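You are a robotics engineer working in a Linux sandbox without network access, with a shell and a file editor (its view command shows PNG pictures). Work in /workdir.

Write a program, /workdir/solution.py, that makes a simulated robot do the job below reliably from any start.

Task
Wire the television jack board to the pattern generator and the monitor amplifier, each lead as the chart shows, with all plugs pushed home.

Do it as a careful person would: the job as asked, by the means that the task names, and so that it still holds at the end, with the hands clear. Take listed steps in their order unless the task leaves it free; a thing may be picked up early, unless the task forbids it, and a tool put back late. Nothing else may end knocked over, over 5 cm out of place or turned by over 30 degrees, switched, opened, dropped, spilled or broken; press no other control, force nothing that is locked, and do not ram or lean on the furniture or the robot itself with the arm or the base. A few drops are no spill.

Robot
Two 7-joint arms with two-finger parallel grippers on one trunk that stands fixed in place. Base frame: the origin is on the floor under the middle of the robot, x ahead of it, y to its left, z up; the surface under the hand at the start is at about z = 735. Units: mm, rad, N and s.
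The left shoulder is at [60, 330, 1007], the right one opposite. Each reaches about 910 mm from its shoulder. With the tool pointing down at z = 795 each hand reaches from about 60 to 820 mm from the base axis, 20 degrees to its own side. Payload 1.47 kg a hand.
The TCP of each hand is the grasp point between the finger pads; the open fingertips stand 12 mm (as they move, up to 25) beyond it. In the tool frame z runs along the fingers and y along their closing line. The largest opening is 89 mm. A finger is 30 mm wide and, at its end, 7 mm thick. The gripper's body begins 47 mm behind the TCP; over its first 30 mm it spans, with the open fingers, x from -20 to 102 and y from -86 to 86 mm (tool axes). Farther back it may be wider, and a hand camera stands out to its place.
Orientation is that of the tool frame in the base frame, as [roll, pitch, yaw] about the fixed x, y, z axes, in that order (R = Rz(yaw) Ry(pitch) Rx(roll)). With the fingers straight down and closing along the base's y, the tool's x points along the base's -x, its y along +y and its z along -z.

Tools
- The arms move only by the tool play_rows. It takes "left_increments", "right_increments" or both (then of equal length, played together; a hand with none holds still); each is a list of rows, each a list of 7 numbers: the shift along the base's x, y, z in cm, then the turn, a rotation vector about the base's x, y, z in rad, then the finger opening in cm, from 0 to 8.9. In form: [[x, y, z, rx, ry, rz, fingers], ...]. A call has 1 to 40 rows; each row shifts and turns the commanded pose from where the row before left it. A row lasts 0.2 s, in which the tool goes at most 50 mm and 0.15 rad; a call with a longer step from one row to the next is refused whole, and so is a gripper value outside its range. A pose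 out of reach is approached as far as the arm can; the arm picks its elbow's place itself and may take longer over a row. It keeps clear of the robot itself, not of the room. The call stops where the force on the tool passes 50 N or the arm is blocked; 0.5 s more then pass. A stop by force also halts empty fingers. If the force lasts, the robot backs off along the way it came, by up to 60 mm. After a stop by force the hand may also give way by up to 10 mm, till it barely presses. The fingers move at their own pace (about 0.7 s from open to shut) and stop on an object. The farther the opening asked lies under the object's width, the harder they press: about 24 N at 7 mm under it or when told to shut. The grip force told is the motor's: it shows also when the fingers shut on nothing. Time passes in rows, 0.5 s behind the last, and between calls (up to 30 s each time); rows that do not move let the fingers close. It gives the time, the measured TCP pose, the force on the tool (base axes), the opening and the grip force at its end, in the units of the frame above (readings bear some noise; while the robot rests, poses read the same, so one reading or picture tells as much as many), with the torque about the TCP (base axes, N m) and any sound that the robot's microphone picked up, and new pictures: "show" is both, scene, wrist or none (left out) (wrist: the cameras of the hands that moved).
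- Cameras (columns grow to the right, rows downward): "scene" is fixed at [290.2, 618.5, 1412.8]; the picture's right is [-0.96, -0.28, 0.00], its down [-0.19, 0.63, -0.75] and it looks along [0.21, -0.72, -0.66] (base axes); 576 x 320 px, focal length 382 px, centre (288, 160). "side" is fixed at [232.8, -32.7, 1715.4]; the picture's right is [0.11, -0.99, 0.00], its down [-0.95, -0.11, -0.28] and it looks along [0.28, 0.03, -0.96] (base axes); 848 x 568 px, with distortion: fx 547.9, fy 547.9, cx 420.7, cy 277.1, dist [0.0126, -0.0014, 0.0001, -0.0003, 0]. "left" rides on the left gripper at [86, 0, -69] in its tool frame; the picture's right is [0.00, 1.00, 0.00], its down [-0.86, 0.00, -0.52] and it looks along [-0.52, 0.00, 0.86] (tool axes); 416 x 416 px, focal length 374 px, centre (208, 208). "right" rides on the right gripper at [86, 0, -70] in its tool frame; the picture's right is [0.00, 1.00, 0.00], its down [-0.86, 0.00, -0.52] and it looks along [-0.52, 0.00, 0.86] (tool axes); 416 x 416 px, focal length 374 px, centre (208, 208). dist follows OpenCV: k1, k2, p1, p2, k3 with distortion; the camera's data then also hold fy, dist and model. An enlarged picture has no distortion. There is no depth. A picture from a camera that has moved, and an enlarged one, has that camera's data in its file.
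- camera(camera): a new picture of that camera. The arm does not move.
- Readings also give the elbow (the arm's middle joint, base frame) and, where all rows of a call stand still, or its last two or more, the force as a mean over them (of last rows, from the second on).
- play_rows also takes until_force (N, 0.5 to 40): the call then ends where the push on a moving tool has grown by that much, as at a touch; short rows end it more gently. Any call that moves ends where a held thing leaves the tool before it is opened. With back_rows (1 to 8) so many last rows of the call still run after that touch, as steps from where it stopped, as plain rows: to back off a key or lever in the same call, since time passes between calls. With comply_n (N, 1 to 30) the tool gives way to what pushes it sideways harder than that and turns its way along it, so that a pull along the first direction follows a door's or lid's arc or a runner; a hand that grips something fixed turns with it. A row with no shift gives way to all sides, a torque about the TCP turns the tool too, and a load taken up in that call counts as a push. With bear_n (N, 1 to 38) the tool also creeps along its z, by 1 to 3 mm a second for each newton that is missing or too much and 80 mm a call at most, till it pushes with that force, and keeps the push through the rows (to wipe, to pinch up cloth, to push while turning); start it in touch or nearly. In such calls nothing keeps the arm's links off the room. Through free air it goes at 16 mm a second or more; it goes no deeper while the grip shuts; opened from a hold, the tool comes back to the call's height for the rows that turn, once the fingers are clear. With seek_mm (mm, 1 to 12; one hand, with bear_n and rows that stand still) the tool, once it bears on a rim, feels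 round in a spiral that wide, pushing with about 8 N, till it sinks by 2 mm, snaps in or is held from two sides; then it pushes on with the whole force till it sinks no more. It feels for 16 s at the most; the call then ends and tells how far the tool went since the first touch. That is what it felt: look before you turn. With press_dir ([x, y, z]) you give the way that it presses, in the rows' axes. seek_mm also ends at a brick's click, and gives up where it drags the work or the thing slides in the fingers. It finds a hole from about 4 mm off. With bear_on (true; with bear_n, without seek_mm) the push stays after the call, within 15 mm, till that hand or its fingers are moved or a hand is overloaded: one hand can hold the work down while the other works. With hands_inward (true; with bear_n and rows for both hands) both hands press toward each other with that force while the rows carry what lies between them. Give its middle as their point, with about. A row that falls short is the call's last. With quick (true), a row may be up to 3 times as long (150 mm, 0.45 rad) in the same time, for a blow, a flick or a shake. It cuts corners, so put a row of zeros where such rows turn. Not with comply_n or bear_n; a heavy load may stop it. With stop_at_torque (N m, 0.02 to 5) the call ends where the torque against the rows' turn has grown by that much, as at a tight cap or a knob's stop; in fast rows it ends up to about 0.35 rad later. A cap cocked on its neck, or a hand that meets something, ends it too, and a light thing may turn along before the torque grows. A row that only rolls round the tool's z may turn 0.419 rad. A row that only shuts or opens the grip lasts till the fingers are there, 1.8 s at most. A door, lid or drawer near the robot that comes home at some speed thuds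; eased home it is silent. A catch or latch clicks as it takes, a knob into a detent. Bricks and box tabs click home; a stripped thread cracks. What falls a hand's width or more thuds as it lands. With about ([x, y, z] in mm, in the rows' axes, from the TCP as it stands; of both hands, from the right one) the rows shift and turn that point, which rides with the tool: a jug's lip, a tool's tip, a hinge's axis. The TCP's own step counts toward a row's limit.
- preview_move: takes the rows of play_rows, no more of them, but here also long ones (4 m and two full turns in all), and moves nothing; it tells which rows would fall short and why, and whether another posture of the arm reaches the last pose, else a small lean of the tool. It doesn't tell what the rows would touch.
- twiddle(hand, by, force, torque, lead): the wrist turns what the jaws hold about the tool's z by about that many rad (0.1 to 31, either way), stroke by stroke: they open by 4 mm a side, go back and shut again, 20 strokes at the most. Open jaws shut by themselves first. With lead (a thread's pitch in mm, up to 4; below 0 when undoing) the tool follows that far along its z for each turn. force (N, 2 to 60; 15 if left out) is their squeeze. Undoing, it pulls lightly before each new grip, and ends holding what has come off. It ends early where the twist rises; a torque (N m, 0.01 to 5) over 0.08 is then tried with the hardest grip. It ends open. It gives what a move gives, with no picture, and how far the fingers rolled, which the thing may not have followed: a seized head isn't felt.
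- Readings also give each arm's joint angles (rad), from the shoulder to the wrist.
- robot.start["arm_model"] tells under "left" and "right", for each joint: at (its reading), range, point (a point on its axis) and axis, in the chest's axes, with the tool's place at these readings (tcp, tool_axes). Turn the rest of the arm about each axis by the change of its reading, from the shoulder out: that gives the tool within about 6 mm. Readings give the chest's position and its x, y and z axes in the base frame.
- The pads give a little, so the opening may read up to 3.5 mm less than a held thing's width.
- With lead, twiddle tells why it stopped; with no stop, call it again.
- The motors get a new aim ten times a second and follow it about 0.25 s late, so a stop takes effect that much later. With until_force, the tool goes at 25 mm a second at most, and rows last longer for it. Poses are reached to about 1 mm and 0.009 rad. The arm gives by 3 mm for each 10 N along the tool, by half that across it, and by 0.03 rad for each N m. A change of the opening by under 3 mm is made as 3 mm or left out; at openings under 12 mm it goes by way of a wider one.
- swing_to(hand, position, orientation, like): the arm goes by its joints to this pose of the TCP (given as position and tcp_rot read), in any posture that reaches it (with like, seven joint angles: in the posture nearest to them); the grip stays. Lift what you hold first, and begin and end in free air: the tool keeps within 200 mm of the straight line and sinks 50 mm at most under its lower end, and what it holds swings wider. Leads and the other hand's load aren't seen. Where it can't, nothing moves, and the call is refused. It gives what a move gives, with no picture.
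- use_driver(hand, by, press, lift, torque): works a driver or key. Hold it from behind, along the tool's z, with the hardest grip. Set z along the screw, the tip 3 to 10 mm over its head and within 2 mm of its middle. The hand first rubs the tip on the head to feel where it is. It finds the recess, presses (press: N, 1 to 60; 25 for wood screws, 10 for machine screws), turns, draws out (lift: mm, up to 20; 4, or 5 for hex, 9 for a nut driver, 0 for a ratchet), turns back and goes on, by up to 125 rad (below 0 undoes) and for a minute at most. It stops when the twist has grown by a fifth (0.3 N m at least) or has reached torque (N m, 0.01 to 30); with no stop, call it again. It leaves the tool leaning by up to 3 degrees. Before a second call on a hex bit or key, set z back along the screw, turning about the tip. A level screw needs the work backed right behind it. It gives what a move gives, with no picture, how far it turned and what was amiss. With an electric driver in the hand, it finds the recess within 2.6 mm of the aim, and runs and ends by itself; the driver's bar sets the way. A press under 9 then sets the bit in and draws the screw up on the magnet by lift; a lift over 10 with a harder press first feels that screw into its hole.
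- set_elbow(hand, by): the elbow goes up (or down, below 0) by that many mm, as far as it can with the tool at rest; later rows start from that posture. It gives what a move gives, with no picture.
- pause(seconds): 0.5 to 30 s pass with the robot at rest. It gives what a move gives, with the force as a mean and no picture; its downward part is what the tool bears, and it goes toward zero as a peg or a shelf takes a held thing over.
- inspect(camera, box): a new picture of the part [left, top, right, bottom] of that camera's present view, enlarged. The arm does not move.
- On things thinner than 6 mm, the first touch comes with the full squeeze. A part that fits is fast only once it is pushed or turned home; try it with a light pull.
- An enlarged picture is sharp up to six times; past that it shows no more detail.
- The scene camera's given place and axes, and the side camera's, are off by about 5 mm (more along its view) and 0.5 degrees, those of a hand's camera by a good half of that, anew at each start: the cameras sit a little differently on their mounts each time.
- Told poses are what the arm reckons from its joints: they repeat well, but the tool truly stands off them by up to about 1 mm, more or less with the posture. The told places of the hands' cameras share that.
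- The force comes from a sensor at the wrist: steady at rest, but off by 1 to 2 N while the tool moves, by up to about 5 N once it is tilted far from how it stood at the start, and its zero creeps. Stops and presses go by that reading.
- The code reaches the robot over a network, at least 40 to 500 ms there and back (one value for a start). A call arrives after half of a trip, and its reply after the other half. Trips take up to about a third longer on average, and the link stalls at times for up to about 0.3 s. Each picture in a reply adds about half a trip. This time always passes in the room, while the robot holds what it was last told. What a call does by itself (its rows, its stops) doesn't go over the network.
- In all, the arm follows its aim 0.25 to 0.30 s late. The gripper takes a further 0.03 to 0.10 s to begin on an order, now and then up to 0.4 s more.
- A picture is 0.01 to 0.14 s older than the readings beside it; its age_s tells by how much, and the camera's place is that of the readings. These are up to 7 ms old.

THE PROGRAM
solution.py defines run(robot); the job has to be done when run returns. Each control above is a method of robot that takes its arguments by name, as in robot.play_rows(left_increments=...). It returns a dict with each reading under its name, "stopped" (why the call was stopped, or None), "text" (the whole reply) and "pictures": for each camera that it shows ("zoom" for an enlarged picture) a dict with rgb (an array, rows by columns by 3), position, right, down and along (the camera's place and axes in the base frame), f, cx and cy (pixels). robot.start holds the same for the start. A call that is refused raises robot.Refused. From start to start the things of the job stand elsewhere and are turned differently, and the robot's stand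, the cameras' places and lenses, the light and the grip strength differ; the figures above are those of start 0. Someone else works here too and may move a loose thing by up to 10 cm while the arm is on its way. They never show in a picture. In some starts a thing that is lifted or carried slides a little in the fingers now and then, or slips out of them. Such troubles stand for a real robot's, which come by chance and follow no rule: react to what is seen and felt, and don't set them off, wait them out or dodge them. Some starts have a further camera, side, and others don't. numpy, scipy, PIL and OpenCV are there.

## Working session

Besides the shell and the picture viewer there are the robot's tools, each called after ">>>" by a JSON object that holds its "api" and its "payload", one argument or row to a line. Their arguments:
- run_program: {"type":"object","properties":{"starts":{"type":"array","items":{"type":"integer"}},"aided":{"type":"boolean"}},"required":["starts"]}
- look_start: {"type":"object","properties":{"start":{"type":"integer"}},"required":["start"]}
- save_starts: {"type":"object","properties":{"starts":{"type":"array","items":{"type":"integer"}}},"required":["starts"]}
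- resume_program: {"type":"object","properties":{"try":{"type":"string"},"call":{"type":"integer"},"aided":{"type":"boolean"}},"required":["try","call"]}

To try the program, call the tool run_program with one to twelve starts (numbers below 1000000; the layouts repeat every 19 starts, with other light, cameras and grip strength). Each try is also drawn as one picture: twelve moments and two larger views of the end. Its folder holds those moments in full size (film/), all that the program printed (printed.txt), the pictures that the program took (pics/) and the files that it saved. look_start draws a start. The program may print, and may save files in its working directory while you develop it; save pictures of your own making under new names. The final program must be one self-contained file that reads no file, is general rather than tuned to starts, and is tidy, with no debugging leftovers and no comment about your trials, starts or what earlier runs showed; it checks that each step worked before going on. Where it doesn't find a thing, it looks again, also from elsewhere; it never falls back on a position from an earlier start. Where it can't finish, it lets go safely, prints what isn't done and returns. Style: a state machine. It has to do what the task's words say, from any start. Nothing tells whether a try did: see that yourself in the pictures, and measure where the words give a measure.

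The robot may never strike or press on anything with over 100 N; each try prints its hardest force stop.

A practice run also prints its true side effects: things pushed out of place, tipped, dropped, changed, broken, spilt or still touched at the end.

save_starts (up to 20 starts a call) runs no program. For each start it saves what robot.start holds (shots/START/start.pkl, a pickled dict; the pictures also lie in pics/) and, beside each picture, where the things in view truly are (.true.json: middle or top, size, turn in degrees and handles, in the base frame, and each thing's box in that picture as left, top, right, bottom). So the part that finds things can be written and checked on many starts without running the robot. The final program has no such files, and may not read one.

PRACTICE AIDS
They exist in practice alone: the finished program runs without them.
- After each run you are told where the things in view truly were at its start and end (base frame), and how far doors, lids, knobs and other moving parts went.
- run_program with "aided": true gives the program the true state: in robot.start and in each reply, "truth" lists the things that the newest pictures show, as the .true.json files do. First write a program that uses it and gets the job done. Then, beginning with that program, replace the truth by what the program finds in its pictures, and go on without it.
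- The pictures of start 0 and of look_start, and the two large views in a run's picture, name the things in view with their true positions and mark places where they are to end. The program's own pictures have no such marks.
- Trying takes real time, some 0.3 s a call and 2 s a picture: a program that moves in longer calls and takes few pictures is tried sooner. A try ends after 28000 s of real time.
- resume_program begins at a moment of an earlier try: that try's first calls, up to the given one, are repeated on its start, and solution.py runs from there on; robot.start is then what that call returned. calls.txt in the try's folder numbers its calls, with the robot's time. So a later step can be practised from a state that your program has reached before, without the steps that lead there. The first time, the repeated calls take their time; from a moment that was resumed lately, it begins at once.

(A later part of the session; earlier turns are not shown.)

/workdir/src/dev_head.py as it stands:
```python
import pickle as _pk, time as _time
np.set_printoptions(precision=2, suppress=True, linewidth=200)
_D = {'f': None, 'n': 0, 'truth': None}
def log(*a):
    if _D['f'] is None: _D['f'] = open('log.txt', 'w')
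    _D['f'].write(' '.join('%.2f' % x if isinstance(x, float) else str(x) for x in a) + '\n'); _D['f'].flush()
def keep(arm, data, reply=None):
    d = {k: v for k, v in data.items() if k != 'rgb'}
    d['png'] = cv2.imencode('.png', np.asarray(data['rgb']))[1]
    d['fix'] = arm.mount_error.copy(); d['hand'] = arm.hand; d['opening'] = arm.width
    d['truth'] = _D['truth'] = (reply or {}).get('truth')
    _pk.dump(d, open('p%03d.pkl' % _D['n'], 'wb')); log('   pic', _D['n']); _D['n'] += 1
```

View /workdir/v/a.png

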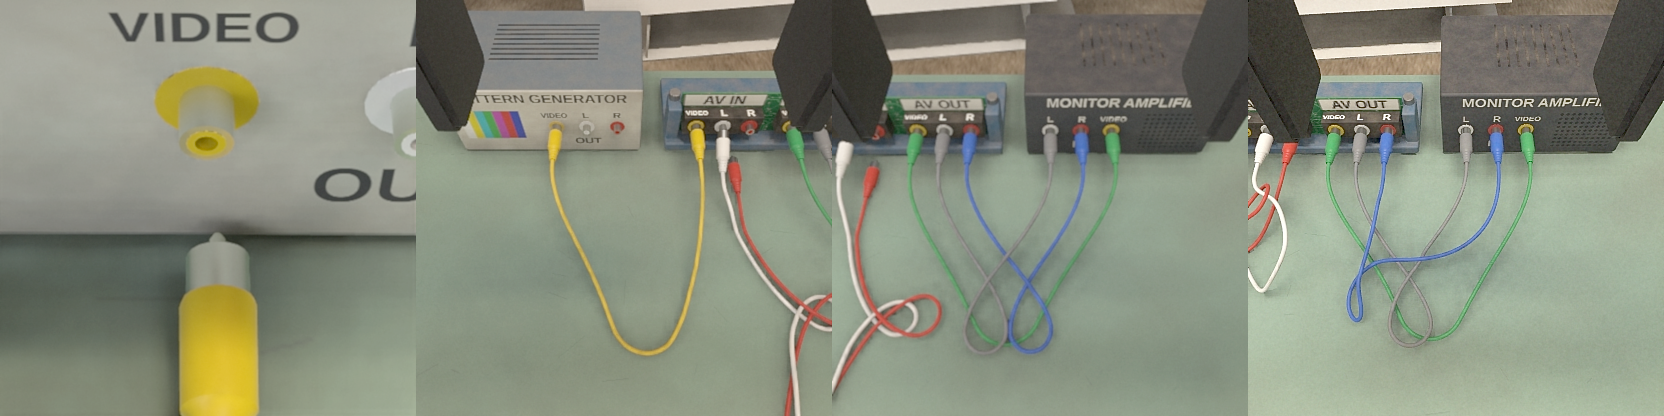

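```bash
cd /workdir && ls && wc -l src/* && cat build.sh && cat src/a_head.py src/b_pic.py
```

```text
base.py
build.sh
dev.py
ed.py
mont.py
pics
rep.py
runs
shots
sl.sh
solution.py
src
start0
t_case.py
t_ch.py
t_ch2.py
t_col.py
t_fin.py
t_find.py
t_he.py
t_he2.py
t_hz.py
t_log.py
t_ly.py
t_plan.py
t_plug.py
t_push.py
t_sock.py
t_spot.py
t_st.py
v
   82 src/a_head.py
  164 src/b_pic.py
  319 src/c_see.py
  140 src/d_arm.py
   12 src/dev_head.py
   98 src/e_chart.py
  156 src/f_bench.py
  453 src/h_job.py
  113 src/vis0.py
   41 src/x1.py
   57 src/x2.py
   19 src/x3.py
   21 src/x4.py
 1675 total
#!/bin/bash
# build.sh dev|final [extra files]
cd /workdir
m=$1; shift
if [ "$m" = dev ]; then cat src/a_head.py src/dev_head.py src/[b-h]_*.py "$@" > solution.py
else cat src/a_head.py src/[b-h]_*.py | grep -v '# DEV$' > solution.py; fi
python3 -c "import ast;ast.parse(open('solution.py').read())"
import collections
import itertools

import cv2
import numpy as np
from PIL import Image, ImageDraw, ImageFont
from scipy.ndimage import gaussian_filter1d
from scipy.optimize import linear_sum_assignment
from scipy.spatial.transform import Rotation

UP = np.array([0.0, 0.0, 1.0])
FINGERS_DOWN = np.diag([-1.0, 1.0, -1.0])

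# The hand camera's nominal mount in the tool frame; the rows are its right, down and along.
CAMERA_PLACE = np.array([86.24, 0.0, -69.44])
CAMERA_AXES = np.array([[0.0, 1.0, 0.0], [-0.8559, 0.0, -0.51714], [-0.51714, 0.0, 0.8559]])

# Silhouette edges of one finger: tool x, distance from the pad's face, height against the fingertip.
FINGER_EDGES = np.array([
    [[16.1, 6.89, -20.0], [16.1, 6.89, -5.0]],
    [[15.01, 3.2, -1.0], [15.01, 6.2, -1.0]],
    [[-9.0, 0.0, -0.98], [10.0, 0.0, -0.98]],
    [[-14.53, 0.0, -5.0], [-14.53, 0.0, -13.0]],
    [[7.95, 13.88, -28.0], [7.95, 13.88, -14.0]],
    [[6.0, 11.0, -9.21], [6.0, 13.0, -9.21]]])
# For an opening asked: the gap between the pads, and how far the fingertips stand beyond the TCP.
FINGER_STANCES = {60.0: (59.9, 20.62), 13.0: (13.0, 24.75)}
FINGER_REACH = 24.75

# Phono plugs and sockets. Places on a plug count back from the rim of its metal shell.
PLUG_RADIUS = 6.45
PLUG_LENGTH = 43.6
BODY_MIDDLE = 19.0
GRIP_PLACE = 24.0
BOOT_PLACE = 46.0
SOCKET_LENGTH = 7.9
FLANGE_RADIUS = 8.05
HOME_DEPTH = 7.6
BOARD_PITCH, BOX_PITCH = 28.0, 32.0
SOCKET_HEIGHT, LYING_HEIGHT = 41.4, 5.8
ROUGH_SOCKET_Z = 785.0

# Hue of each lead against the mat, as log(red / green) and log(blue / green). White is a bright grey.
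HUES = {"yellow": (0.32, -1.58), "red": (1.37, -0.05), "green": (-0.76, -0.49), "grey": (0.15, 0.13),
        "blue": (-0.34, 0.86), "wood": (0.36, -0.22)}
LEADS = ("yellow", "white", "red", "green", "grey", "blue")
RING_COLOURS = {"VIDEO": "yellow", "L": "white", "R": "red"}
DEVICES = ("GENERATOR", "AV IN", "AV OUT", "MONITOR")
SOCKETS = tuple(itertools.product(DEVICES, RING_COLOURS))
CHART_SLOPE = 1.05

# How far the TCP gets from the shoulder, seen from above: near the mat, and at the height of a wide view.
ARM_REACH, HIGH_REACH = 700.0, 600.0
WIDE_OPEN, PICK_OPENING, RELEASE_OPENING = 89.0, 20.0, 15.5
# Heights of the TCP over the mat: for a wide view, clear of the boxes, and clear of the plugs that are in.
SURVEY_HEIGHT, FREE_HEIGHT, CARRY_HEIGHT = 270.0, 130.0, 92.0


class Setback(Exception):
    """A step did not work out."""


def unit(vector):
    vector = np.asarray(vector, float)
    return vector / (np.linalg.norm(vector, axis=-1, keepdims=True) + 1e-12)


def heading(yaw, pitch=0.0):
    return np.array([np.cos(yaw) * np.cos(pitch), np.sin(yaw) * np.cos(pitch), np.sin(pitch)])


def left_of(yaw):
    return np.array([-np.sin(yaw), np.cos(yaw), 0.0])


def wrap(angle):
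    return (angle + np.pi) % (2 * np.pi) - np.pi


def tool_rotation(yaw=0.0, tilt=0.0):
    """Fingers down and closing across the heading; a tilt swings the fingertips forward."""
    return Rotation.from_euler("ZY", [yaw, -tilt]).as_matrix() @ FINGERS_DOWN


# ---------------------------------------------------------------- pictures and outline fitting

class Picture:
    """A hand camera's picture with its corrected pinhole model, in the base frame or the tool frame."""

    def __init__(self, data, mount_error, in_tool=False):
        self.rgb = np.asarray(data["rgb"], np.float32)
        self.smooth = cv2.GaussianBlur(self.rgb, (0, 0), 1.2)
        self.size = np.array(self.rgb.shape[1::-1])
        self.f = float(data["f"])
        self.centre = np.array([data["cx"], data["cy"]], float) - 0.5
        self.told_origin = CAMERA_PLACE if in_tool else np.array(data["position"], float)
        self.told_axes = CAMERA_AXES if in_tool else np.array([data["right"], data["down"], data["along"]], float)
        self.correct(mount_error)

    def correct(self, mount_error):
        self.origin = self.told_origin + mount_error[:3] @ self.told_axes
        self.axes = Rotation.from_rotvec(mount_error[3:6]).as_matrix() @ self.told_axes

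    def project(self, points):
        local = (np.asarray(points, float) - self.origin) @ self.axes.T
        return self.centre + self.f * local[..., :2] / np.maximum(local[..., 2:], 1e-3)

    def on_level(self, pixel, height):
        """Where the ray through a pixel meets a level plane."""
        ray = np.append((np.asarray(pixel, float) - self.centre) / self.f, 1.0) @ self.axes
        return self.origin + ray * (height - self.origin[2]) / min(ray[2], -1e-3)

    def scale(self, point):
        """Pixels per mm at a point."""
        return self.f / max((point - self.origin) @ self.axes[2], 20.0)

    def inside(self, pixels, margin=2):
        return np.all((pixels >= margin) & (pixels <= self.size - 1 - margin), axis=-1)

    def sample(self, pixels, image=None):
        pixels = np.clip(np.asarray(pixels, np.float32), -1e4, 1e4)
        grid = pixels if pixels.ndim == 3 else pixels.reshape(1, -1, 2)
        values = cv2.remap(self.smooth if image is None else image, grid, None, cv2.INTER_LINEAR,
                           borderMode=cv2.BORDER_REPLICATE)
        return values.reshape(pixels.shape[:-1] + values.shape[2:])

    def trace(self, points, tangents):
        """An outline's pixels, with its direction and its normal at each."""
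        at = self.project(points)
        along = unit(self.project(points + 0.05 * tangents) - at)
        return at, along, along[:, ::-1] * [1, -1]


def best_shift(picture, outline, reach):
    """The shift across the view, within reach, that lays an outline on the strongest edges, and its score."""
    points, tangents, seen = outline
    at, _, normal = picture.trace(points, tangents)
    seen = seen & picture.inside(at)
    if seen.sum() < 10:
        return np.zeros(3), 0.0
    at, normal = at[seen], normal[seen]
    scale = picture.scale(points.mean(axis=0))
    step = max(max(0.2, reach / 20) * scale, 0.7)
    image = cv2.GaussianBlur(picture.rgb, (0, 0), max(step, 1.0))
    steps = step * np.arange(-int(reach * scale / step), int(reach * scale / step) + 1)
    shifts = np.stack(np.meshgrid(steps, steps), axis=-1).reshape(-1, 1, 2)
    slope = picture.sample(at + shifts + step * normal, image) - picture.sample(at + shifts - step * normal, image)
    score = np.sqrt(np.linalg.norm(slope, axis=2)).mean(axis=1)
    return shifts[np.argmax(score), 0] @ picture.axes[:2] / scale, score.max()


def find_edges(picture, outline, reach):
    """For each point of an outline the nearest clear edge across it: pixel, normal (mm per pixel), weight."""
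    points, tangents, seen = outline
    at, along, normal = picture.trace(points, tangents)
    scale = picture.scale(points.mean(axis=0))
    span = max(reach * scale, 2.5)
    steps = np.arange(-np.ceil(span) - 1, np.ceil(span) + 1.1, 0.5)
    line = at[:, None] + steps[:, None] * normal[:, None]
    profile = sum(picture.sample(line + k * along[:, None]) for k in (-2, 0, 2)) / 3
    slope = np.linalg.norm(profile[:, 2:] - profile[:, :-2], axis=2)
    steps = steps[1:-1]
    peaks = (slope[:, 1:-1] >= slope[:, 2:]) & (slope[:, 1:-1] > slope[:, :-2])
    best = 1 + np.argmax(peaks * np.sqrt(slope[:, 1:-1]) * np.exp(-0.5 * (steps[1:-1] / span) ** 2), axis=1)
    low, top, high = (slope[np.arange(len(at)), best + k] for k in (-1, 0, 1))
    offset = steps[best] + 0.25 * np.clip((low - high) / np.minimum(low - 2 * top + high, -1e-6), -1, 1)
    seen = seen & picture.inside(at, 4)
    weight = seen * peaks.any(axis=1) * np.clip((top - 1.0) / 4.0, 0, 1)
    return at + offset[:, None] * normal, normal / scale, weight, seen


def fit_edges(outline, start, spread, pictures, reaches, prior=None):
    """Fits the values of outline(values, picture) to the pictures; also gives the share of it that lies on edges."""
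    values, spread = np.array(start, float), np.array(spread, float)
    prior = values.copy() if prior is None else np.array(prior, float)
    for reach in reaches:
        edges = [find_edges(picture, outline(values, picture), reach) for picture in pictures]
        weight, seen = (np.concatenate([edge[k] for edge in edges]) for k in (2, 3))

        def misfit(trial):
            return np.concatenate([((picture.project(outline(trial, picture)[0]) - edge[0]) * edge[1]).sum(axis=1)
                                   for picture, edge in zip(pictures, edges)])

        error = misfit(values)
        jacobian = np.stack([(misfit(values + 0.01 * step) - error) / 0.01 for step in np.diag(spread)], axis=1)
        change = np.zeros(len(values))
        for width in reach * np.array([1.0, 0.5, 0.35, 0.35]):
            trust = weight / (1 + ((error + jacobian @ change) / width) ** 2) ** 2 / 0.15 ** 2
            change = -np.linalg.solve(jacobian.T @ (jacobian * trust[:, None]) + np.eye(len(values)),
                                      jacobian.T @ (trust * error) + (values - prior) / spread)
        values = values + change * spread
        error = error + jacobian @ change
    return values, np.sum((np.abs(error) < 0.22) & (weight > 0.1)) / max(seen.sum(), 1)


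def join(parts):
    """One outline (points, tangents, seen) from several."""
    return tuple(np.concatenate(column) for column in zip(*parts))


def ring(centre, axis, radius, angles):
    side = unit(np.array([-axis[1], axis[0], 0.0]))
    top = np.cross(axis, side)
    cos, sin = np.cos(angles)[:, None], np.sin(angles)[:, None]
    return centre + radius * (cos * top + sin * side), cos * side - sin * top, np.ones(len(angles), bool)


def finger_outline(gap, reach, side):
    ends = (FINGER_EDGES + [0.0, gap / 2, reach]) * [1, side, 1]
    return join([(np.linspace(a, b, 10), np.tile(unit(b - a), (10, 1)), np.ones(10, bool)) for a, b in ends])


def socket_outline(mouth, axis, eye):
    """The coloured flange, less what the barrel hides, and the three circles of the barrel's face."""
    angles = np.linspace(0, 2 * np.pi, 56, endpoint=False)
    points, tangents, _ = ring(mouth + SOCKET_LENGTH * axis, axis, FLANGE_RADIUS, angles)
    rays = eye - points
    crossing = points - rays * (SOCKET_LENGTH / (rays @ axis))[:, None]
    flange = points, tangents, np.linalg.norm(crossing - mouth, axis=1) > 5.2
    return join([flange] + [ring(mouth, axis, radius, angles[::2]) for radius in (4.12, 3.0, 1.72)])


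def plug_outline(front, axis, eye, gripped=False):
    """The edges of a plug's metal shell, body and boot; front is the middle of the shell's rim."""
    ahead = (eye - front) @ axis
    radial = eye - front - ahead * axis
    distance = np.linalg.norm(radial)
    near = radial / distance
    across = np.cross(axis, near)

    def arc(place, radius, half, count):
        angles = np.linspace(-half, half, count)[:, None]
        return (front + place * axis + radius * (np.cos(angles) * near + np.sin(angles) * across),
                np.cos(angles) * across - np.sin(angles) * near, np.ones(count, bool))

    def flanks(a, b, count):
        place, radius = np.linspace(a, b, count).T[:, :, None]
        slope = (b[1] - a[1]) / (b[0] - a[0])
        cos = np.clip((a[1] + slope * (ahead - a[0])) / distance, -0.95, 0.95)
        outward = [cos * near + sign * np.sqrt(1 - cos * cos) * across for sign in (-1, 1)]
        return join([(front + place * axis + radius * out, np.tile(unit(axis + slope * out), (count, 1)),
                      np.ones(count, bool)) for out in outward])

    parts = [arc(0.0, 5.35, 1.3, 14), flanks((-1, 5.35), (-6, 5.35), 4), arc(-8.74, 6.13, 1.1, 14),
             arc(-28.67, 6.35, 1.1, 12), flanks((-32, 4.69), (-43, 3.0), 10), arc(-PLUG_LENGTH, 2.85, 1.3, 8)]
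    return join(parts if gripped else parts + [flanks((-11, PLUG_RADIUS), (-28, 6.35), 12)])
```

```bash
cd /workdir && cat src/c_see.py
```

```text
# ---------------------------------------------------------------- sockets

class SocketRow:
    """Three sockets side by side. middle is the mouth of the middle one, yaw the way that a plug goes in."""

    def __init__(self, middle, yaw, pitch, rings):
        self.middle, self.yaw, self.pitch = np.array(middle, float), float(yaw), pitch
        self.rings = rings
        self.panel_shade = 0.0

    def mouth(self, slot):
        return self.middle + slot * self.pitch * left_of(self.yaw)

    def outline(self, values, picture):
        return join([socket_outline(values[:3] + slot * self.pitch * left_of(values[3]), heading(values[3]),
                                    picture.origin) for slot in (-1, 0, 1)])

    def fitted(self, pictures, reach, depths=(0.0,), turns=(0.0,)):
        """This row fitted to pictures, and how well it fits. The first picture is searched for it."""
        ray = unit(self.middle - pictures[0].origin)
        starts = [np.append(self.middle + depth * ray, self.yaw + turn) for depth in depths for turn in turns]
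        trials = [(best_shift(pictures[0], self.outline(start, pictures[0]), reach), start) for start in starts]
        (shift, _), start = max(trials, key=lambda trial: trial[0][1])
        values, quality = fit_edges(self.outline, start + np.append(shift, 0.0), [8, 8, 8, 0.1], pictures,
                                    [1.5, 1.0, 0.7, 0.5, 0.3])
        return SocketRow(values[:3], values[3], self.pitch, self.rings), quality

    def flange_colour(self, picture, slot, radius=6.6):
        points = ring(self.mouth(slot) + SOCKET_LENGTH * heading(self.yaw), heading(self.yaw), radius,
                      np.linspace(-1.5, 1.5, 15))[0]
        return np.median(picture.sample(picture.project(points)), axis=0) + 6.0


def ring_colour(rgb):
    red, blue = np.log(rgb[0] / rgb[1]), np.log(rgb[2] / rgb[1])
    return "red" if red > 0.65 else "yellow" if blue < -0.65 else "white"


def round_spots(picture, image):
    """Places at the sockets' level where an image has a lone spot of a flange's size."""
    scale = picture.scale(picture.on_level(picture.size / 2, ROUGH_SOCKET_Z))
    strength = cv2.GaussianBlur(np.clip(image / np.median(picture.rgb), 0, 2), (0, 0), 3.5 * scale)
    peaks = (strength == cv2.dilate(strength, np.ones((13, 13), np.uint8))) & (strength > 0.12)
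    spots = []
    for row, column in np.argwhere(peaks):
        place = picture.on_level((column, row), ROUGH_SOCKET_Z)
        around = ring(place, heading(0.0), 16.0, np.linspace(0, 2 * np.pi, 24, endpoint=False))[0]
        if picture.sample(picture.project(around), strength).max() < 0.75 * strength[row, column]:
            spots.append(place)
    return spots


def guess_socket_rows(picture):
    """Rows that a wide picture suggests: a red, a yellow and a white spot in line at a socket's pitch."""
    red, green, blue = picture.rgb.transpose(2, 0, 1)
    reds = round_spots(picture, red - 1.3 * np.maximum(green, blue))
    yellows = round_spots(picture, np.minimum(red, green) - 1.2 * blue)
    rows = []
    for red_spot, yellow_spot in itertools.product(reds, yellows):
        for white_spot in ((red_spot + yellow_spot) / 2, 2 * red_spot - yellow_spot, 2 * yellow_spot - red_spot):
            spots = sorted(zip((red_spot, yellow_spot, white_spot), ("red", "yellow", "white")), key=lambda s: s[0][1])
            span = spots[2][0] - spots[0][0]
            yaw, pitch = np.arctan2(-span[0], span[1]), np.linalg.norm(span) / 2
            white, yellow = picture.sample(picture.project([white_spot, yellow_spot])) + 6.0
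            if 23 < pitch < 38 and abs(yaw) < 0.7 and ring_colour(white) == "white" and white[1] > 0.7 * yellow[1]:
                rings = {colour: slot for slot, (_, colour) in zip((-1, 0, 1), spots)}
                rows.append(SocketRow(spots[1][0] - 6.0 * heading(yaw), yaw, pitch, rings))
    return rows


def confirm_socket_row(guess, picture):
    """The guessed row fitted to an enlarged picture, or None where that shows no such sockets."""
    fits = []
    for pitch in (BOARD_PITCH, BOX_PITCH):
        middle = picture.origin + (guess.middle - picture.origin) * pitch / guess.pitch
        depths = np.linalg.norm(middle - picture.origin) * np.linspace(-0.06, 0.06, 5)
        row = SocketRow(middle, guess.yaw, pitch, guess.rings)
        row, _ = row.fitted([picture], 8.0, depths, np.linspace(-0.12, 0.12, 5))
        fits.append(row.fitted([picture], 2.0))
    row, quality = max(fits, key=lambda fit: fit[1])
    log('row', guess.middle, guess.pitch, '->', row.middle, row.yaw, row.pitch, [round(f[1], 2) for f in fits])  # DEV
    if quality < 0.45 or any(ring_colour(row.flange_colour(picture, slot)) != name for name, slot in row.rings.items()):
        return None
    white = row.rings["white"]
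    row.panel_shade = row.flange_colour(picture, white, 11.0)[1] / row.flange_colour(picture, white)[1]
    return row


def name_socket_rows(rows):
    """Tells the rows apart: the board has the two close-set ones, inputs on the left; the generator is the pale box."""
    board = sorted((row for row in rows if row.pitch == BOARD_PITCH), key=lambda row: -row.middle[1])
    boxes = sorted((row for row in rows if row.pitch == BOX_PITCH), key=lambda row: -row.panel_shade)
    if len(board) != 2 or len(boxes) != 2:
        return None
    return {"GENERATOR": boxes[0], "AV IN": board[0], "AV OUT": board[1], "MONITOR": boxes[1]}


# ---------------------------------------------------------------- leads on the mat

class Plug:
    """A plug by the middle of its body and the way that it points."""

    def __init__(self, colour, middle, yaw, pitch=0.0, score=0.0):
        self.colour, self.middle, self.yaw = colour, np.array(middle, float), wrap(float(yaw))
        self.pitch, self.score = float(pitch), score

    def at(self, place):
        return self.middle + (BODY_MIDDLE - place) * heading(self.yaw, self.pitch)


def patch(along, across):
    """Sample points on both sides of an axis."""
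    return np.array([(a, side * b) for a in along for b in across for side in (-1, 1)], float)


def laid_out(points, middle, yaw):
    """Sample points (along, across) placed at one or many middles."""
    return np.asarray(middle)[..., None, :2] + points @ np.array([heading(yaw)[:2], left_of(yaw)[:2]])


class TopView:
    """The mat from above at a millimetre a cell: how much of each cell has each lead's colour."""

    BODY = patch(range(-8, 9, 4), (1.5, 4.2))
    BOOT = np.vstack([patch((-13, -17), (2.5,)), patch((-21,), (1.2,))])
    CORD = patch((-28, -33), (0.3,))
    BESIDE = np.vstack([patch(range(-8, 9, 8), (9.5,)), patch((-18, -23), (6.8,)), patch((-29,), (5.5,))])
    SHELL = patch((13, 17), (2.0,))
    AHEAD = patch((23, 28, 33), (1.2,))

    def __init__(self, pictures, centre, half, height):
        self.corner, self.height = np.asarray(centre[:2]) - half, height
        x, y = np.meshgrid(*(self.corner[k] + np.arange(2 * half[k]) for k in (0, 1)))
        self.cells = np.stack([x, y, np.full_like(x, height)], axis=-1)
        self.shares = {name: np.zeros(x.shape, np.float32) for name in LEADS + ("mat",)}
        nearest = np.full(x.shape, np.inf)
        for picture in pictures:
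            pixels = picture.project(self.cells)
            column, row = np.moveaxis(pixels / picture.size - 0.5, -1, 0)
            behind_fingers = (row > 0.1) & (np.abs(column) > 0.25)
            seen = picture.inside(pixels) & ~behind_fingers
            blur = max(0.6, 0.5 * picture.scale(np.append(centre[:2], height)))
            shares = self.classify(picture.sample(pixels, cv2.GaussianBlur(picture.rgb, (0, 0), blur)), seen)
            distance = np.where(seen, np.abs(pixels - picture.size / 2).max(axis=-1), np.inf)
            for name, share in shares.items():
                self.shares[name][distance < nearest] = share[distance < nearest]
            nearest = np.minimum(nearest, distance)
        self.shares["lead"] = sum(self.shares[name] for name in LEADS)

    @staticmethod
    def classify(rgb, seen):
        logs = np.log(rgb + 6.0)
        hue, light = logs[..., ::2] - logs[..., 1:2], logs[..., 1]
        mat = seen & (np.abs(hue - [-0.15, -0.2]).max(axis=-1) < 0.16)
        if mat.sum() < 200:
            return {}
        hue = hue - np.median(hue[mat], axis=0)
        mat = (seen & (np.linalg.norm(hue, axis=-1) < 0.08)).astype(np.float32)
        weight = cv2.blur(mat, (61, 61)) + 1e-4
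        hue = hue - cv2.blur(hue * mat[..., None], (61, 61)) / weight[..., None]
        light = light - (cv2.blur(light * mat, (61, 61)) + 1e-4 * np.median(light[seen])) / weight
        known = np.array(list(HUES.values()))
        kind = np.argmax(hue @ unit(known).T, axis=-1)
        amount = (hue * known[kind]).sum(axis=-1) / (known[kind] ** 2).sum(axis=-1)
        shares = {name: (kind == k) * np.clip((amount - 0.25) / 0.4, 0, 1) for k, name in enumerate(HUES)}
        neutral = shares["grey"] * (amount < 2.5) * (light > -1.0)
        shares["white"] = neutral * np.clip((light - 0.08) / 0.12, 0, 1)
        shares["grey"] = neutral - shares["white"]
        shares["mat"] = 1 - sum(shares.values()) - (light <= -1.0)
        del shares["wood"]
        return shares

    def share(self, name, points):
        grid = (points - self.corner).astype(np.float32)
        values = cv2.remap(self.shares[name], grid.reshape(-1, grid.shape[-2], 2), None, cv2.INTER_LINEAR)
        return values.reshape(grid.shape[:-1])

    def plug_score(self, colour, middles, yaw):
        def mean(points, name=colour):
            return self.share(name, laid_out(points, middles, yaw)).mean(axis=-1)

        def filled(points):
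            return 0.6 * mean(points) + 0.4 * mean(points, "lead")

        shell = 0.1 * (mean(self.SHELL, "lead") - 1) if colour == "grey" else -0.25 * mean(self.SHELL)
        return (0.65 * filled(self.BODY) + 0.25 * filled(self.BOOT) + 0.1 * filled(self.CORD)
                - 0.6 * mean(self.BESIDE) - 0.25 * mean(self.AHEAD) + shell)

    def plugs(self, colour, allowed=np.any, least_score=0.62):
        """The plugs of a colour whose middles lie where allowed(point) holds, the clearest first."""
        thick = cv2.GaussianBlur(self.shares[colour], (0, 0), 4.0)
        peaks = (thick == cv2.dilate(thick, np.ones((13, 13), np.uint8))) & (thick > 0.45)
        shifts = np.array(list(itertools.product(np.arange(-10.5, 11, 1.5), repeat=2)))
        found = []
        for peak in self.cells[peaks]:
            if not allowed(peak):
                continue
            yaws = np.arange(-np.pi, np.pi, np.pi / 30)
            scores = np.array([self.plug_score(colour, peak[:2] + shifts, yaw) for yaw in yaws])
            turn, shift = np.unravel_index(np.argmax(scores), scores.shape)
            found.append(Plug(colour, peak + np.append(shifts[shift], 0.0), yaws[turn], score=scores.max()))
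        plugs = []
        for plug in sorted(found, key=lambda plug: -plug.score):
            if plug.score > least_score and all(gap_to_plug(plug.middle, other) > 9 for other in plugs):
                plugs.append(plug)
        return plugs

    def follow_cord(self, plug, length):
        """Goes along the cord behind a plug; yields how far it is, the point, and the yaw that leads to the plug."""
        point, yaw = plug.at(PLUG_LENGTH), plug.yaw
        behind, turns = patch((-3, -6, -9, -13), (0.6,)), np.linspace(-0.45, 0.45, 13)
        for place in np.arange(PLUG_LENGTH + 4, length, 4):
            shares = np.array([self.share(plug.colour, laid_out(behind, point, yaw + turn)).mean() for turn in turns])
            if shares.max() < 0.2:
                return
            yaw += turns[np.argmax(shares - 0.3 * np.abs(turns))]
            point = point - 4 * heading(yaw)
            yield place, point, yaw

    def clutter(self, point, yaw, across):
        """The share of leads in strips of a finger's width on both sides of a point."""
        return self.share("lead", laid_out(patch(range(-16, 17, 2), across), point, yaw)).mean()


def gap_to_segment(points, a, b):
    """Distance seen from above."""
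    offset, span = np.asarray(points)[..., :2] - a[:2], b[:2] - a[:2]
    share = np.clip(offset @ span / (span @ span), 0, 1)
    return np.linalg.norm(offset - share[..., None] * span, axis=-1)


def gap_to_plug(points, plug):
    return gap_to_segment(points, plug.at(0.0), plug.at(PLUG_LENGTH))


def plug_pose_outline(values, picture):
    axis = heading(values[3], values[4])
    return plug_outline(values[:3] + BODY_MIDDLE * axis, axis, picture.origin)


def triangulate(pictures, points):
    """Where the rays from the cameras through one point for each come nearest."""
    rays = [unit(point - picture.origin) for picture, point in zip(pictures, points)]
    across = [1.002 * np.eye(3) - np.outer(ray, ray) for ray in rays]
    return np.linalg.solve(sum(across), sum(matrix @ point for matrix, point in zip(across, points)))


def fit_lying_plug(plug, pictures, level):
    """A plug that was seen from above, fitted to close pictures from two sides, and how well it fits.

    It may rest on cords, raised and pitched. If not, its height is the known level, which is the more exact.
    """
    sightings = [min(TopView([picture], plug.middle, np.array([70, 70]), level).plugs(plug.colour),
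                     key=lambda seen: np.linalg.norm(seen.middle - plug.middle), default=plug) for picture in pictures]
    guesses = [(plug.middle, plug.yaw, 0.0)] + list(itertools.product(
        [triangulate(pictures, [seen.middle for seen in sightings])],
        [sightings[0].yaw + wrap(sightings[1].yaw - sightings[0].yaw) / 2], np.arange(-0.6, 0.4, 0.15)))
    fits = []
    for middle, yaw, pitch in guesses:
        start = np.append(middle, [yaw, pitch])
        start[:3] = triangulate(pictures, [middle + best_shift(picture, plug_pose_outline(start, picture), 6.0)[0]
                                           for picture in pictures])
        fits.append(fit_edges(plug_pose_outline, start, [3, 3, 3, 0.1, 0.1], pictures, [1.5, 1.0, 0.7, 0.5, 0.35]))
    log('   fits', np.array([f[1] for f in fits]), np.array([f[0][4] for f in fits]))  # DEV
    values, quality = max(fits, key=lambda fit: fit[1])
    if values[2] < level + 1.5:
        eye = np.mean([picture.origin for picture in pictures], axis=0)
        values[:3] = eye + (values[:3] - eye) * (level - eye[2]) / (values[2] - eye[2])
    return Plug(plug.colour, values[:3], values[3], values[4]), quality


def fit_held_plug(front, picture):
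    """Where the front of a gripped plug is in the tool frame, how far the plug is pitched, and how well it fits."""
    def outline(values, view):
        return plug_outline(values[:3], FINGERS_DOWN @ heading(0.0, values[3]), view.origin, gripped=True)

    fits = []
    for pitch, reach in ((0.0, 0.6), (0.0, 3.0), (-0.08, 3.0), (0.08, 3.0)):
        start = np.append(front + best_shift(picture, outline(np.append(front, pitch), picture), reach)[0], pitch)
        fits.append(fit_edges(outline, start, [0.1, 0.1, 0.1, 0.03], [picture], [1.0, 0.6, 0.4]))
    values, quality = max(fits, key=lambda fit: fit[1])
    log('held', front, '->', values[:3], values[3] * 57.3, quality)  # DEV
    return values[:3], values[3], quality


def fit_socket(mouth, yaw, picture, trusted, reach, filled=False):
    """A socket's mouth by its upper part, which shows over a held or a seated plug, and how well it fits.

    One picture gives no depth, so the mouth keeps its place along the trusted direction.
    """
    def outline(values, view):
        points, tangents, seen = socket_outline(values, heading(yaw), view.origin)
        ahead, left, up = np.array([heading(yaw), left_of(yaw), UP]) @ (points - values).T
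        return points, tangents, seen & (up > -2.0) & (ahead > 1.0 if filled else np.abs(left) < 5.5)

    def along_ray(point):
        ray = point - picture.origin
        return point + ray * ((mouth - point) @ trusted) / (ray @ trusted)

    start = along_ray(mouth + best_shift(picture, outline(mouth, picture), reach)[0])
    seen_at, quality = fit_edges(outline, start, [0.1, 0.1, 0.1], [picture], [0.5, 0.3])
    return along_ray(seen_at), quality


def fit_seated_plug(mouth, yaw, picture):
    """How deep a plug's shell is on a socket, and how well a plug fits there."""
    def outline(values, view):
        return plug_outline(values, heading(yaw), view.origin)

    mouth0 = mouth  # DEV
    mouth, _ = fit_socket(mouth, yaw, picture, UP, 3.0, filled=True)
    log("flange", mouth - mouth0, _)  # DEV
    fronts = [mouth + depth * heading(yaw) for depth in np.arange(-3.0, HOME_DEPTH + 1, 2.0)]
    (shift, _), front = max(((best_shift(picture, outline(front, picture), 1.6), front) for front in fronts),
                            key=lambda trial: trial[0][1])
    front, quality = fit_edges(outline, front + shift, [0.1, 0.1, 0.1], [picture], [0.8, 0.5, 0.35])
    return (picture.on_level(picture.project(front), mouth[2]) - mouth) @ heading(yaw), quality
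```

```bash
cd /workdir && cat src/d_arm.py src/f_bench.py
```

```text
# ---------------------------------------------------------------- one arm

class Arm:
    """Moves one hand and takes its pictures. Its poses agree with the told places of its camera."""

    def __init__(self, robot, hand):
        self.robot, self.hand = robot, hand
        self.mount_error = np.zeros(6)
        self.side = 1 if hand == "left" else -1
        self.shoulder = np.array([60.0, 330.0 * self.side])
        self.opening = WIDE_OPEN
        self.socket_rows = {}
        self.offset, self.twist = np.zeros(3), np.eye(3)
        self.read(robot.start)
        self.frame = robot.start["pictures"][hand]
        self.match_camera(self.frame)
        self.read(robot.start)

    def read(self, reply):
        self.reply = reply
        self.position = np.array(reply[self.hand + "_position"], float) + self.offset
        self.rotation = Rotation.from_euler("xyz", reply[self.hand + "_tcp_rot"]).as_matrix() @ self.twist
        self.force = np.array(reply[self.hand + "_wrist_force"], float)
        self.width = float(reply[self.hand + "_grip_width"])
        self.stopped = reply.get("stopped")
        self.heard = str(reply.get("heard"))

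    def match_camera(self, data):
        axes = np.array([data["right"], data["down"], data["along"]], float)
        rotation = Rotation.from_matrix(axes.T @ CAMERA_AXES).as_matrix()
        self.offset = np.array(data["position"], float) - rotation @ CAMERA_PLACE - self.position
        self.twist = self.rotation.T @ rotation

    def rows(self, shift, turn=(0, 0, 0), step=40.0):
        count = int(max(1, np.ceil(np.linalg.norm(shift) / step), np.ceil(np.linalg.norm(turn) / 0.13)))
        row = [float(v) / count / 10 for v in shift] + [float(v) / count for v in turn] + [self.opening / 10]
        return [row] * count

    def play(self, rows, **options):
        for first in range(0, len(rows), 40):
            self.read(self.robot.play_rows(**{self.hand + "_increments": rows[first:first + 40]}, **options))
            log(self.hand[0], 't=%.1f' % self.reply['t'], self.position.round(1), (Rotation.from_matrix(self.rotation @ FINGERS_DOWN).as_euler('ZYX') * 57.3).round(1), 'F', self.force, 'T', self.reply[self.hand + '_ft_torque'], 'w', self.width, self.reply[self.hand + '_grasp_force'], (self.stopped or '')[:90], {k: v for k, v in self.reply.items() if not k.startswith(('left', 'right', 'chest', 'stopped')) and k not in ('t', 'text', 'pictures', 'truth')} or '')  # DEV
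            if self.stopped:
                return False
        return True

    def turn_to(self, rotation):
        return Rotation.from_matrix(rotation @ self.rotation.T).as_rotvec()

    def is_at(self, position, rotation, tolerance):
        return max(np.linalg.norm(position - self.position), 70 * np.linalg.norm(self.turn_to(rotation))) < tolerance

    def move(self, position, rotation=None, step=40.0, **options):
        """Goes straight to a pose and comes to rest there, so that a picture may follow."""
        rotation = self.rotation if rotation is None else rotation
        rows = self.rows(position - self.position, self.turn_to(rotation), step) + 2 * self.rows(np.zeros(3))
        if not self.play(rows, **options) or not self.is_at(position, rotation, 8.0):
            raise Setback("the %s hand did not get to its place" % self.hand)

    def swing(self, position, rotation):
        """Goes to a place in free air with the elbow on top: that posture reaches farthest, and repeats."""
        ahead, left = position[:2] - self.shoulder
        inward = float(np.arctan2(-self.side * left, ahead))
        angles = Rotation.from_matrix(rotation @ self.twist.T).as_euler("xyz")
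        try:
            self.read(self.robot.swing_to(hand=self.hand, position=(position - self.offset).tolist(),
                                          orientation=angles.tolist(), like=[inward, 0.3, 0.0, 1.8, 0.0, 1.2, -2.6]))
            log('swing', self.hand, self.reply['t'], self.position, self.reply[self.hand + '_joint angles'], self.stopped)  # DEV
        except self.robot.Refused:
            import sys; log('REFUSED swing', sys.exc_info()[1])  # DEV
            self.move(position, rotation)

    def settle(self, position, rotation, tolerance=0.5):
        """Takes out what is left of the error after a move."""
        for gain in (1.0, 0.7, 0.6):
            error, turn = position - self.position, self.turn_to(rotation)
            turn *= np.linalg.norm(turn) > 0.008
            if np.linalg.norm(error) < tolerance and not turn.any():
                return
            self.play(self.rows(gain * error, gain * turn))

    def holds_plug(self):
        return -3.0 < self.width - 2 * PLUG_RADIUS < 1.2

    def stretch(self, point):
        return np.linalg.norm(point[..., :2] - self.shoulder, axis=-1)

    def can_turn(self, yaw):
        return -0.6 < wrap(yaw) * self.side < 2.56

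    def shift(self, by, step=40.0, **options):
        return self.play(self.rows(np.asarray(by, float), step=step), **options)

    def grip(self, opening):
        self.opening = float(opening)
        return self.play(self.rows(np.zeros(3)) * 2)

    def look(self):
        reply = self.robot.camera(camera=self.hand)
        keep(self, reply["pictures"][self.hand], reply)  # DEV
        return Picture(reply["pictures"][self.hand], self.mount_error)

    def zoom(self, point, half, in_tool=False):
        """An enlarged picture that reaches half (mm) to each side of a point."""
        local = np.asarray(point, float) if in_tool else self.rotation.T @ (point - self.position)
        view = Picture(self.frame, self.mount_error, in_tool=True)
        half = int(np.clip(half * view.scale(local), view.size[0] / 11.5, view.size.min() / 2))
        column, row = (int(v) for v in np.clip(view.project(local), half, view.size - half))
        reply = self.robot.inspect(camera=self.hand, box=[column - half, row - half, column + half, row + half])
        keep(self, reply["pictures"]["zoom"], reply)  # DEV
        return Picture(reply["pictures"]["zoom"], self.mount_error, in_tool)

    def calibrate(self):
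        """Finds how the camera truly sits from the outline of the fingers at two openings."""
        pictures, stance = [], {}
        error = np.zeros(6)
        for opening, (gap, reach) in FINGER_STANCES.items():
            self.grip(opening)
            if not pictures:
                whole = self.zoom([0, 0, 0], 200, in_tool=True)
                points, tangents, seen = join([finger_outline(gap, reach, side) for side in (-1, 1)])
                trials = [(best_shift(whole, (points + depth * whole.axes[2], tangents, seen), 9.0), depth)
                          for depth in np.arange(-13.5, 14, 1.5)]
                (shift, _), depth = max(trials, key=lambda trial: trial[0][1])
                error[:3] = self.mount_error[:3] - whole.axes @ shift - [0, 0, depth]
                self.mount_error = error
            for side in (-1, 1):
                pictures.append(self.zoom([2, side * (gap / 2 + 5), reach - 7], 22, in_tool=True))
                stance[pictures[-1]] = finger_outline(gap, reach, side)

        def outline(values, picture):
            picture.correct(values)
            return stance[picture]

        self.mount_error, quality = fit_edges(outline, error, [3, 3, 5, 0.005, 0.005, 0.005], pictures,
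                                              [1.5, 1.0, 0.6, 0.4, 0.3], prior=np.zeros(6))
        log('calib', self.hand, self.mount_error * [1, 1, 1, 1e3, 1e3, 1e3], quality)  # DEV
        return quality > 0.6


# ---------------------------------------------------------------- the bench and the order of work

Plan = collections.namedtuple("Plan", "cost moves lanes on_top")
# A way to take a lead: how far behind the plug's front, and whether the hand faces the other way than the plug.
Hold = collections.namedtuple("Hold", "arm place backward point yaw cost")


class Planner:
    """Orders the work so that cords neither hang over waiting plugs nor hook round each other.

    It reckons with lanes, the places across the bench, of the leads' ends: plugs on the mat and filled sockets.
    on_top holds the pairs of leads of which the first has been laid across the second.
    """

    def __init__(self, wiring, socket_lanes):
        self.wiring, self.socket_lanes, self.on_top = wiring, socket_lanes, frozenset()
        self.final_spans = self.spans(socket_lanes)

    def spans(self, lanes):
        spans = collections.defaultdict(list)
        for end, lane in lanes.items():
            spans[self.wiring.get(end) or end.colour].append(lane)
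        return spans

    def cover(self, lane, sockets, spans=None):
        """How much the cords, which veer toward their other ends, hang over a lane on their way down from sockets."""
        total = 0.0
        for socket in sockets:
            span, start = (spans or self.final_spans)[self.wiring[socket]], self.socket_lanes[socket]
            veer = 0.3 * (sum(span) / len(span) - start)
            total += min(max(24 + abs(veer) - abs(lane - start - veer), 0.0) / 15, 1.0)
        return total

    def start(self, plugs, filled):
        return Plan(0.0, (), {**plugs, **{socket: self.socket_lanes[socket] for socket in filled}}, self.on_top)

    def move(self, plan, plug, socket, lane):
        """A plan with one more move: a plug into a socket, or (with None for it) to another lane on the mat."""
        spans, lanes, on_top = self.spans(plan.lanes), dict(plan.lanes), set(plan.on_top)
        start = lanes.pop(plug)
        cost = 3 * self.cover(start, lanes.keys() & self.wiring.keys(), spans) + (socket is None)
        cost += sum(((lanes[end] - lane) / 260) ** 6 for end in lanes
                    if end not in self.wiring and end.colour == plug.colour)
        for colour, span in spans.items():
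            crossed = sum((other - start) * (other - lane) < 0 for other in span) if colour != plug.colour else 0
            cost += 0.6 * (crossed > 0 and min(span) < start < max(span))
            if crossed == 1:
                cost += 4.0 * ((colour, plug.colour) in on_top)
                on_top.add((plug.colour, colour))
        lanes[socket or plug] = lane
        return Plan(plan.cost + cost, plan.moves + ((plug, socket, lane),), lanes, frozenset(on_top))

    def fillings(self, plan, plug, socket):
        """The plans that go on to fill a socket: at once, or after laying aside a plug that its cord would cover."""
        direct = self.move(plan, plug, socket, self.socket_lanes[socket])
        yield direct
        spans, filled = self.spans(direct.lanes), direct.lanes.keys() & self.wiring.keys()
        waiting = {end: lane for end, lane in plan.lanes.items() if end not in self.wiring}
        for other, start in waiting.items():
            if other is not plug and self.cover(start, [socket], spans) > 0.3:
                free = [lane for lane in start + np.arange(-96, 97, 8) if self.cover(lane, filled, spans) < 0.05
                        and all(abs(lane - waiting[end]) > 34 for end in waiting if end is not other)]
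                if free:
                    lane = min(free, key=lambda lane: abs(lane - start) / 100 + self.cover(lane, SOCKETS))
                    yield self.move(self.move(plan, other, None, lane), plug, socket, self.socket_lanes[socket])

    def outlook(self, plan):
        spans, filled = self.spans(plan.lanes), plan.lanes.keys() & self.wiring.keys()
        return plan.cost + 2 * sum(self.cover(plan.lanes[plug], filled, spans) for plug in plan.lanes.keys() - filled)

    def best_plan(self, plugs, filled):
        """A beam search over the orders in which the plugs, given with their lanes, can fill the empty sockets."""
        plans = [self.start(plugs, filled)]
        for _ in plugs:
            longer = []
            for plan, (socket, lane) in itertools.product(plans, self.socket_lanes.items()):
                ends = [plug for plug in plugs if plug in plan.lanes and plug.colour == self.wiring[socket]]
                if ends and socket not in plan.lanes:
                    longer += self.fillings(plan, min(ends, key=lambda plug: abs(plan.lanes[plug] - lane)), socket)
            cheapest = {}
            for plan in sorted(longer, key=lambda plan: plan.cost):
                cheapest.setdefault((frozenset(plan.lanes.items()), plan.on_top), plan)
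            plans = sorted(cheapest.values(), key=self.outlook)[:60]
        return plans[0]


class Bench:
    """Where the sockets are, which of them are filled, and what room that leaves on the mat."""

    FINGERS = patch((-16, -8, 0, 8, 16), (10, 17))
    GRIPPER = patch((-102, 20), (60,))
    ROOM = patch(range(-32, 29, 4), range(1, 28, 2))

    def __init__(self, rows):
        self.rows, self.filled = rows, set()
        self.yaw = np.mean([row.yaw for row in rows.values()])
        self.ahead, self.left = heading(self.yaw), left_of(self.yaw)
        self.origin = np.mean([row.middle for row in rows.values()], axis=0) - SOCKET_HEIGHT * UP

    def point(self, back, left, up):
        return self.origin - back * self.ahead + left * self.left + up * UP

    def over(self, point, up):
        return np.array([point[0], point[1], self.origin[2] + up])

    def room_ahead(self, points):
        """How far points lie before the foremost sockets."""
        return min(row.middle @ self.ahead for row in self.rows.values()) - points[..., :2] @ self.ahead[:2]

    def slot(self, socket):
        return self.rows[socket[0]].rings[RING_COLOURS[socket[1]]]

    def mouth(self, socket):
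        return self.rows[socket[0]].mouth(self.slot(socket))

    def overhang(self, points, socket):
        """How much the cord from a socket would be in the way of picking up a plug there, from 0 to 4."""
        gap = gap_to_segment(points, self.mouth(socket), self.mouth(socket) - 140 * self.ahead)
        return np.clip((30 - gap) / 10, 0, 2) ** 2

    def hand_fits(self, point, yaw):
        """Whether the hand can go down to the mat there without meeting the boxes or the plugs that are in."""
        fingers, gripper = laid_out(self.FINGERS, point, yaw), laid_out(self.GRIPPER, point, yaw)
        seated = [Plug(None, self.mouth(socket) - (BODY_MIDDLE - HOME_DEPTH) * self.ahead, self.yaw)
                  for socket in self.filled]
        return (self.room_ahead(gripper).min() > -3 and self.room_ahead(fingers).min() > 12
                and all(gap_to_plug(fingers, plug).min() > 11 for plug in seated))

    def holds(self, view, plug, others, arms):
        """Yields the ways to take a plug: as it is needed for plugging, elsewhere on its body, or by its cord."""
        body = [(place, plug.at(place), plug.yaw) for place in (GRIP_PLACE, 6.0, 15.0, 31.0, 38.0)]
        for place, point, yaw in body + list(view.follow_cord(plug, 220))[4::3]:
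            fingers = laid_out(self.FINGERS, point, yaw)
            cost = abs(place - GRIP_PLACE) / 50 + 6 * sum(gap_to_plug(fingers, other).min() < 7 for other in others)
            if place > PLUG_LENGTH:
                cost += 3 + 100 * view.clutter(point, yaw, range(3, 16, 2))
            for arm, backward in itertools.product(arms, (False, True)):
                hand_yaw = wrap(yaw + np.pi * backward)
                if arm.stretch(point) < ARM_REACH and arm.can_turn(hand_yaw) and self.hand_fits(point, hand_yaw):
                    yield Hold(arm, place, backward, point, hand_yaw, cost + 1.5 * (place != GRIP_PLACE) + 2 * backward)

    def lane(self, point):
        return float((point - self.origin) @ self.left)

    def free_spot(self, view, plug, others, arms, goal, backward):
        """A place on the mat for a plug: bare, in reach of the arms, clear of cords to come, and near the goal."""
        spots = np.array([self.point(back, left, LYING_HEIGHT) for back in range(126 if backward else 66, 200, 12)
                          for left in range(-340, 341, 4)])
        room = laid_out(self.ROOM, spots, self.yaw)
        cost = 20 * (1 - view.share("mat", room) - 0.8 * view.share(plug.colour, room)).mean(axis=1)
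        cost += sum(self.overhang(spots, socket) for socket in self.filled)
        cost += sum(10.0 * (gap_to_plug(room, other).min(axis=1) < 7) for other in others)
        cost += sum(100.0 * (arm.stretch(spots) > ARM_REACH - 15) for arm in arms)
        return spots[np.argmin(cost + np.linalg.norm(spots - goal, axis=1) / 40)]
```

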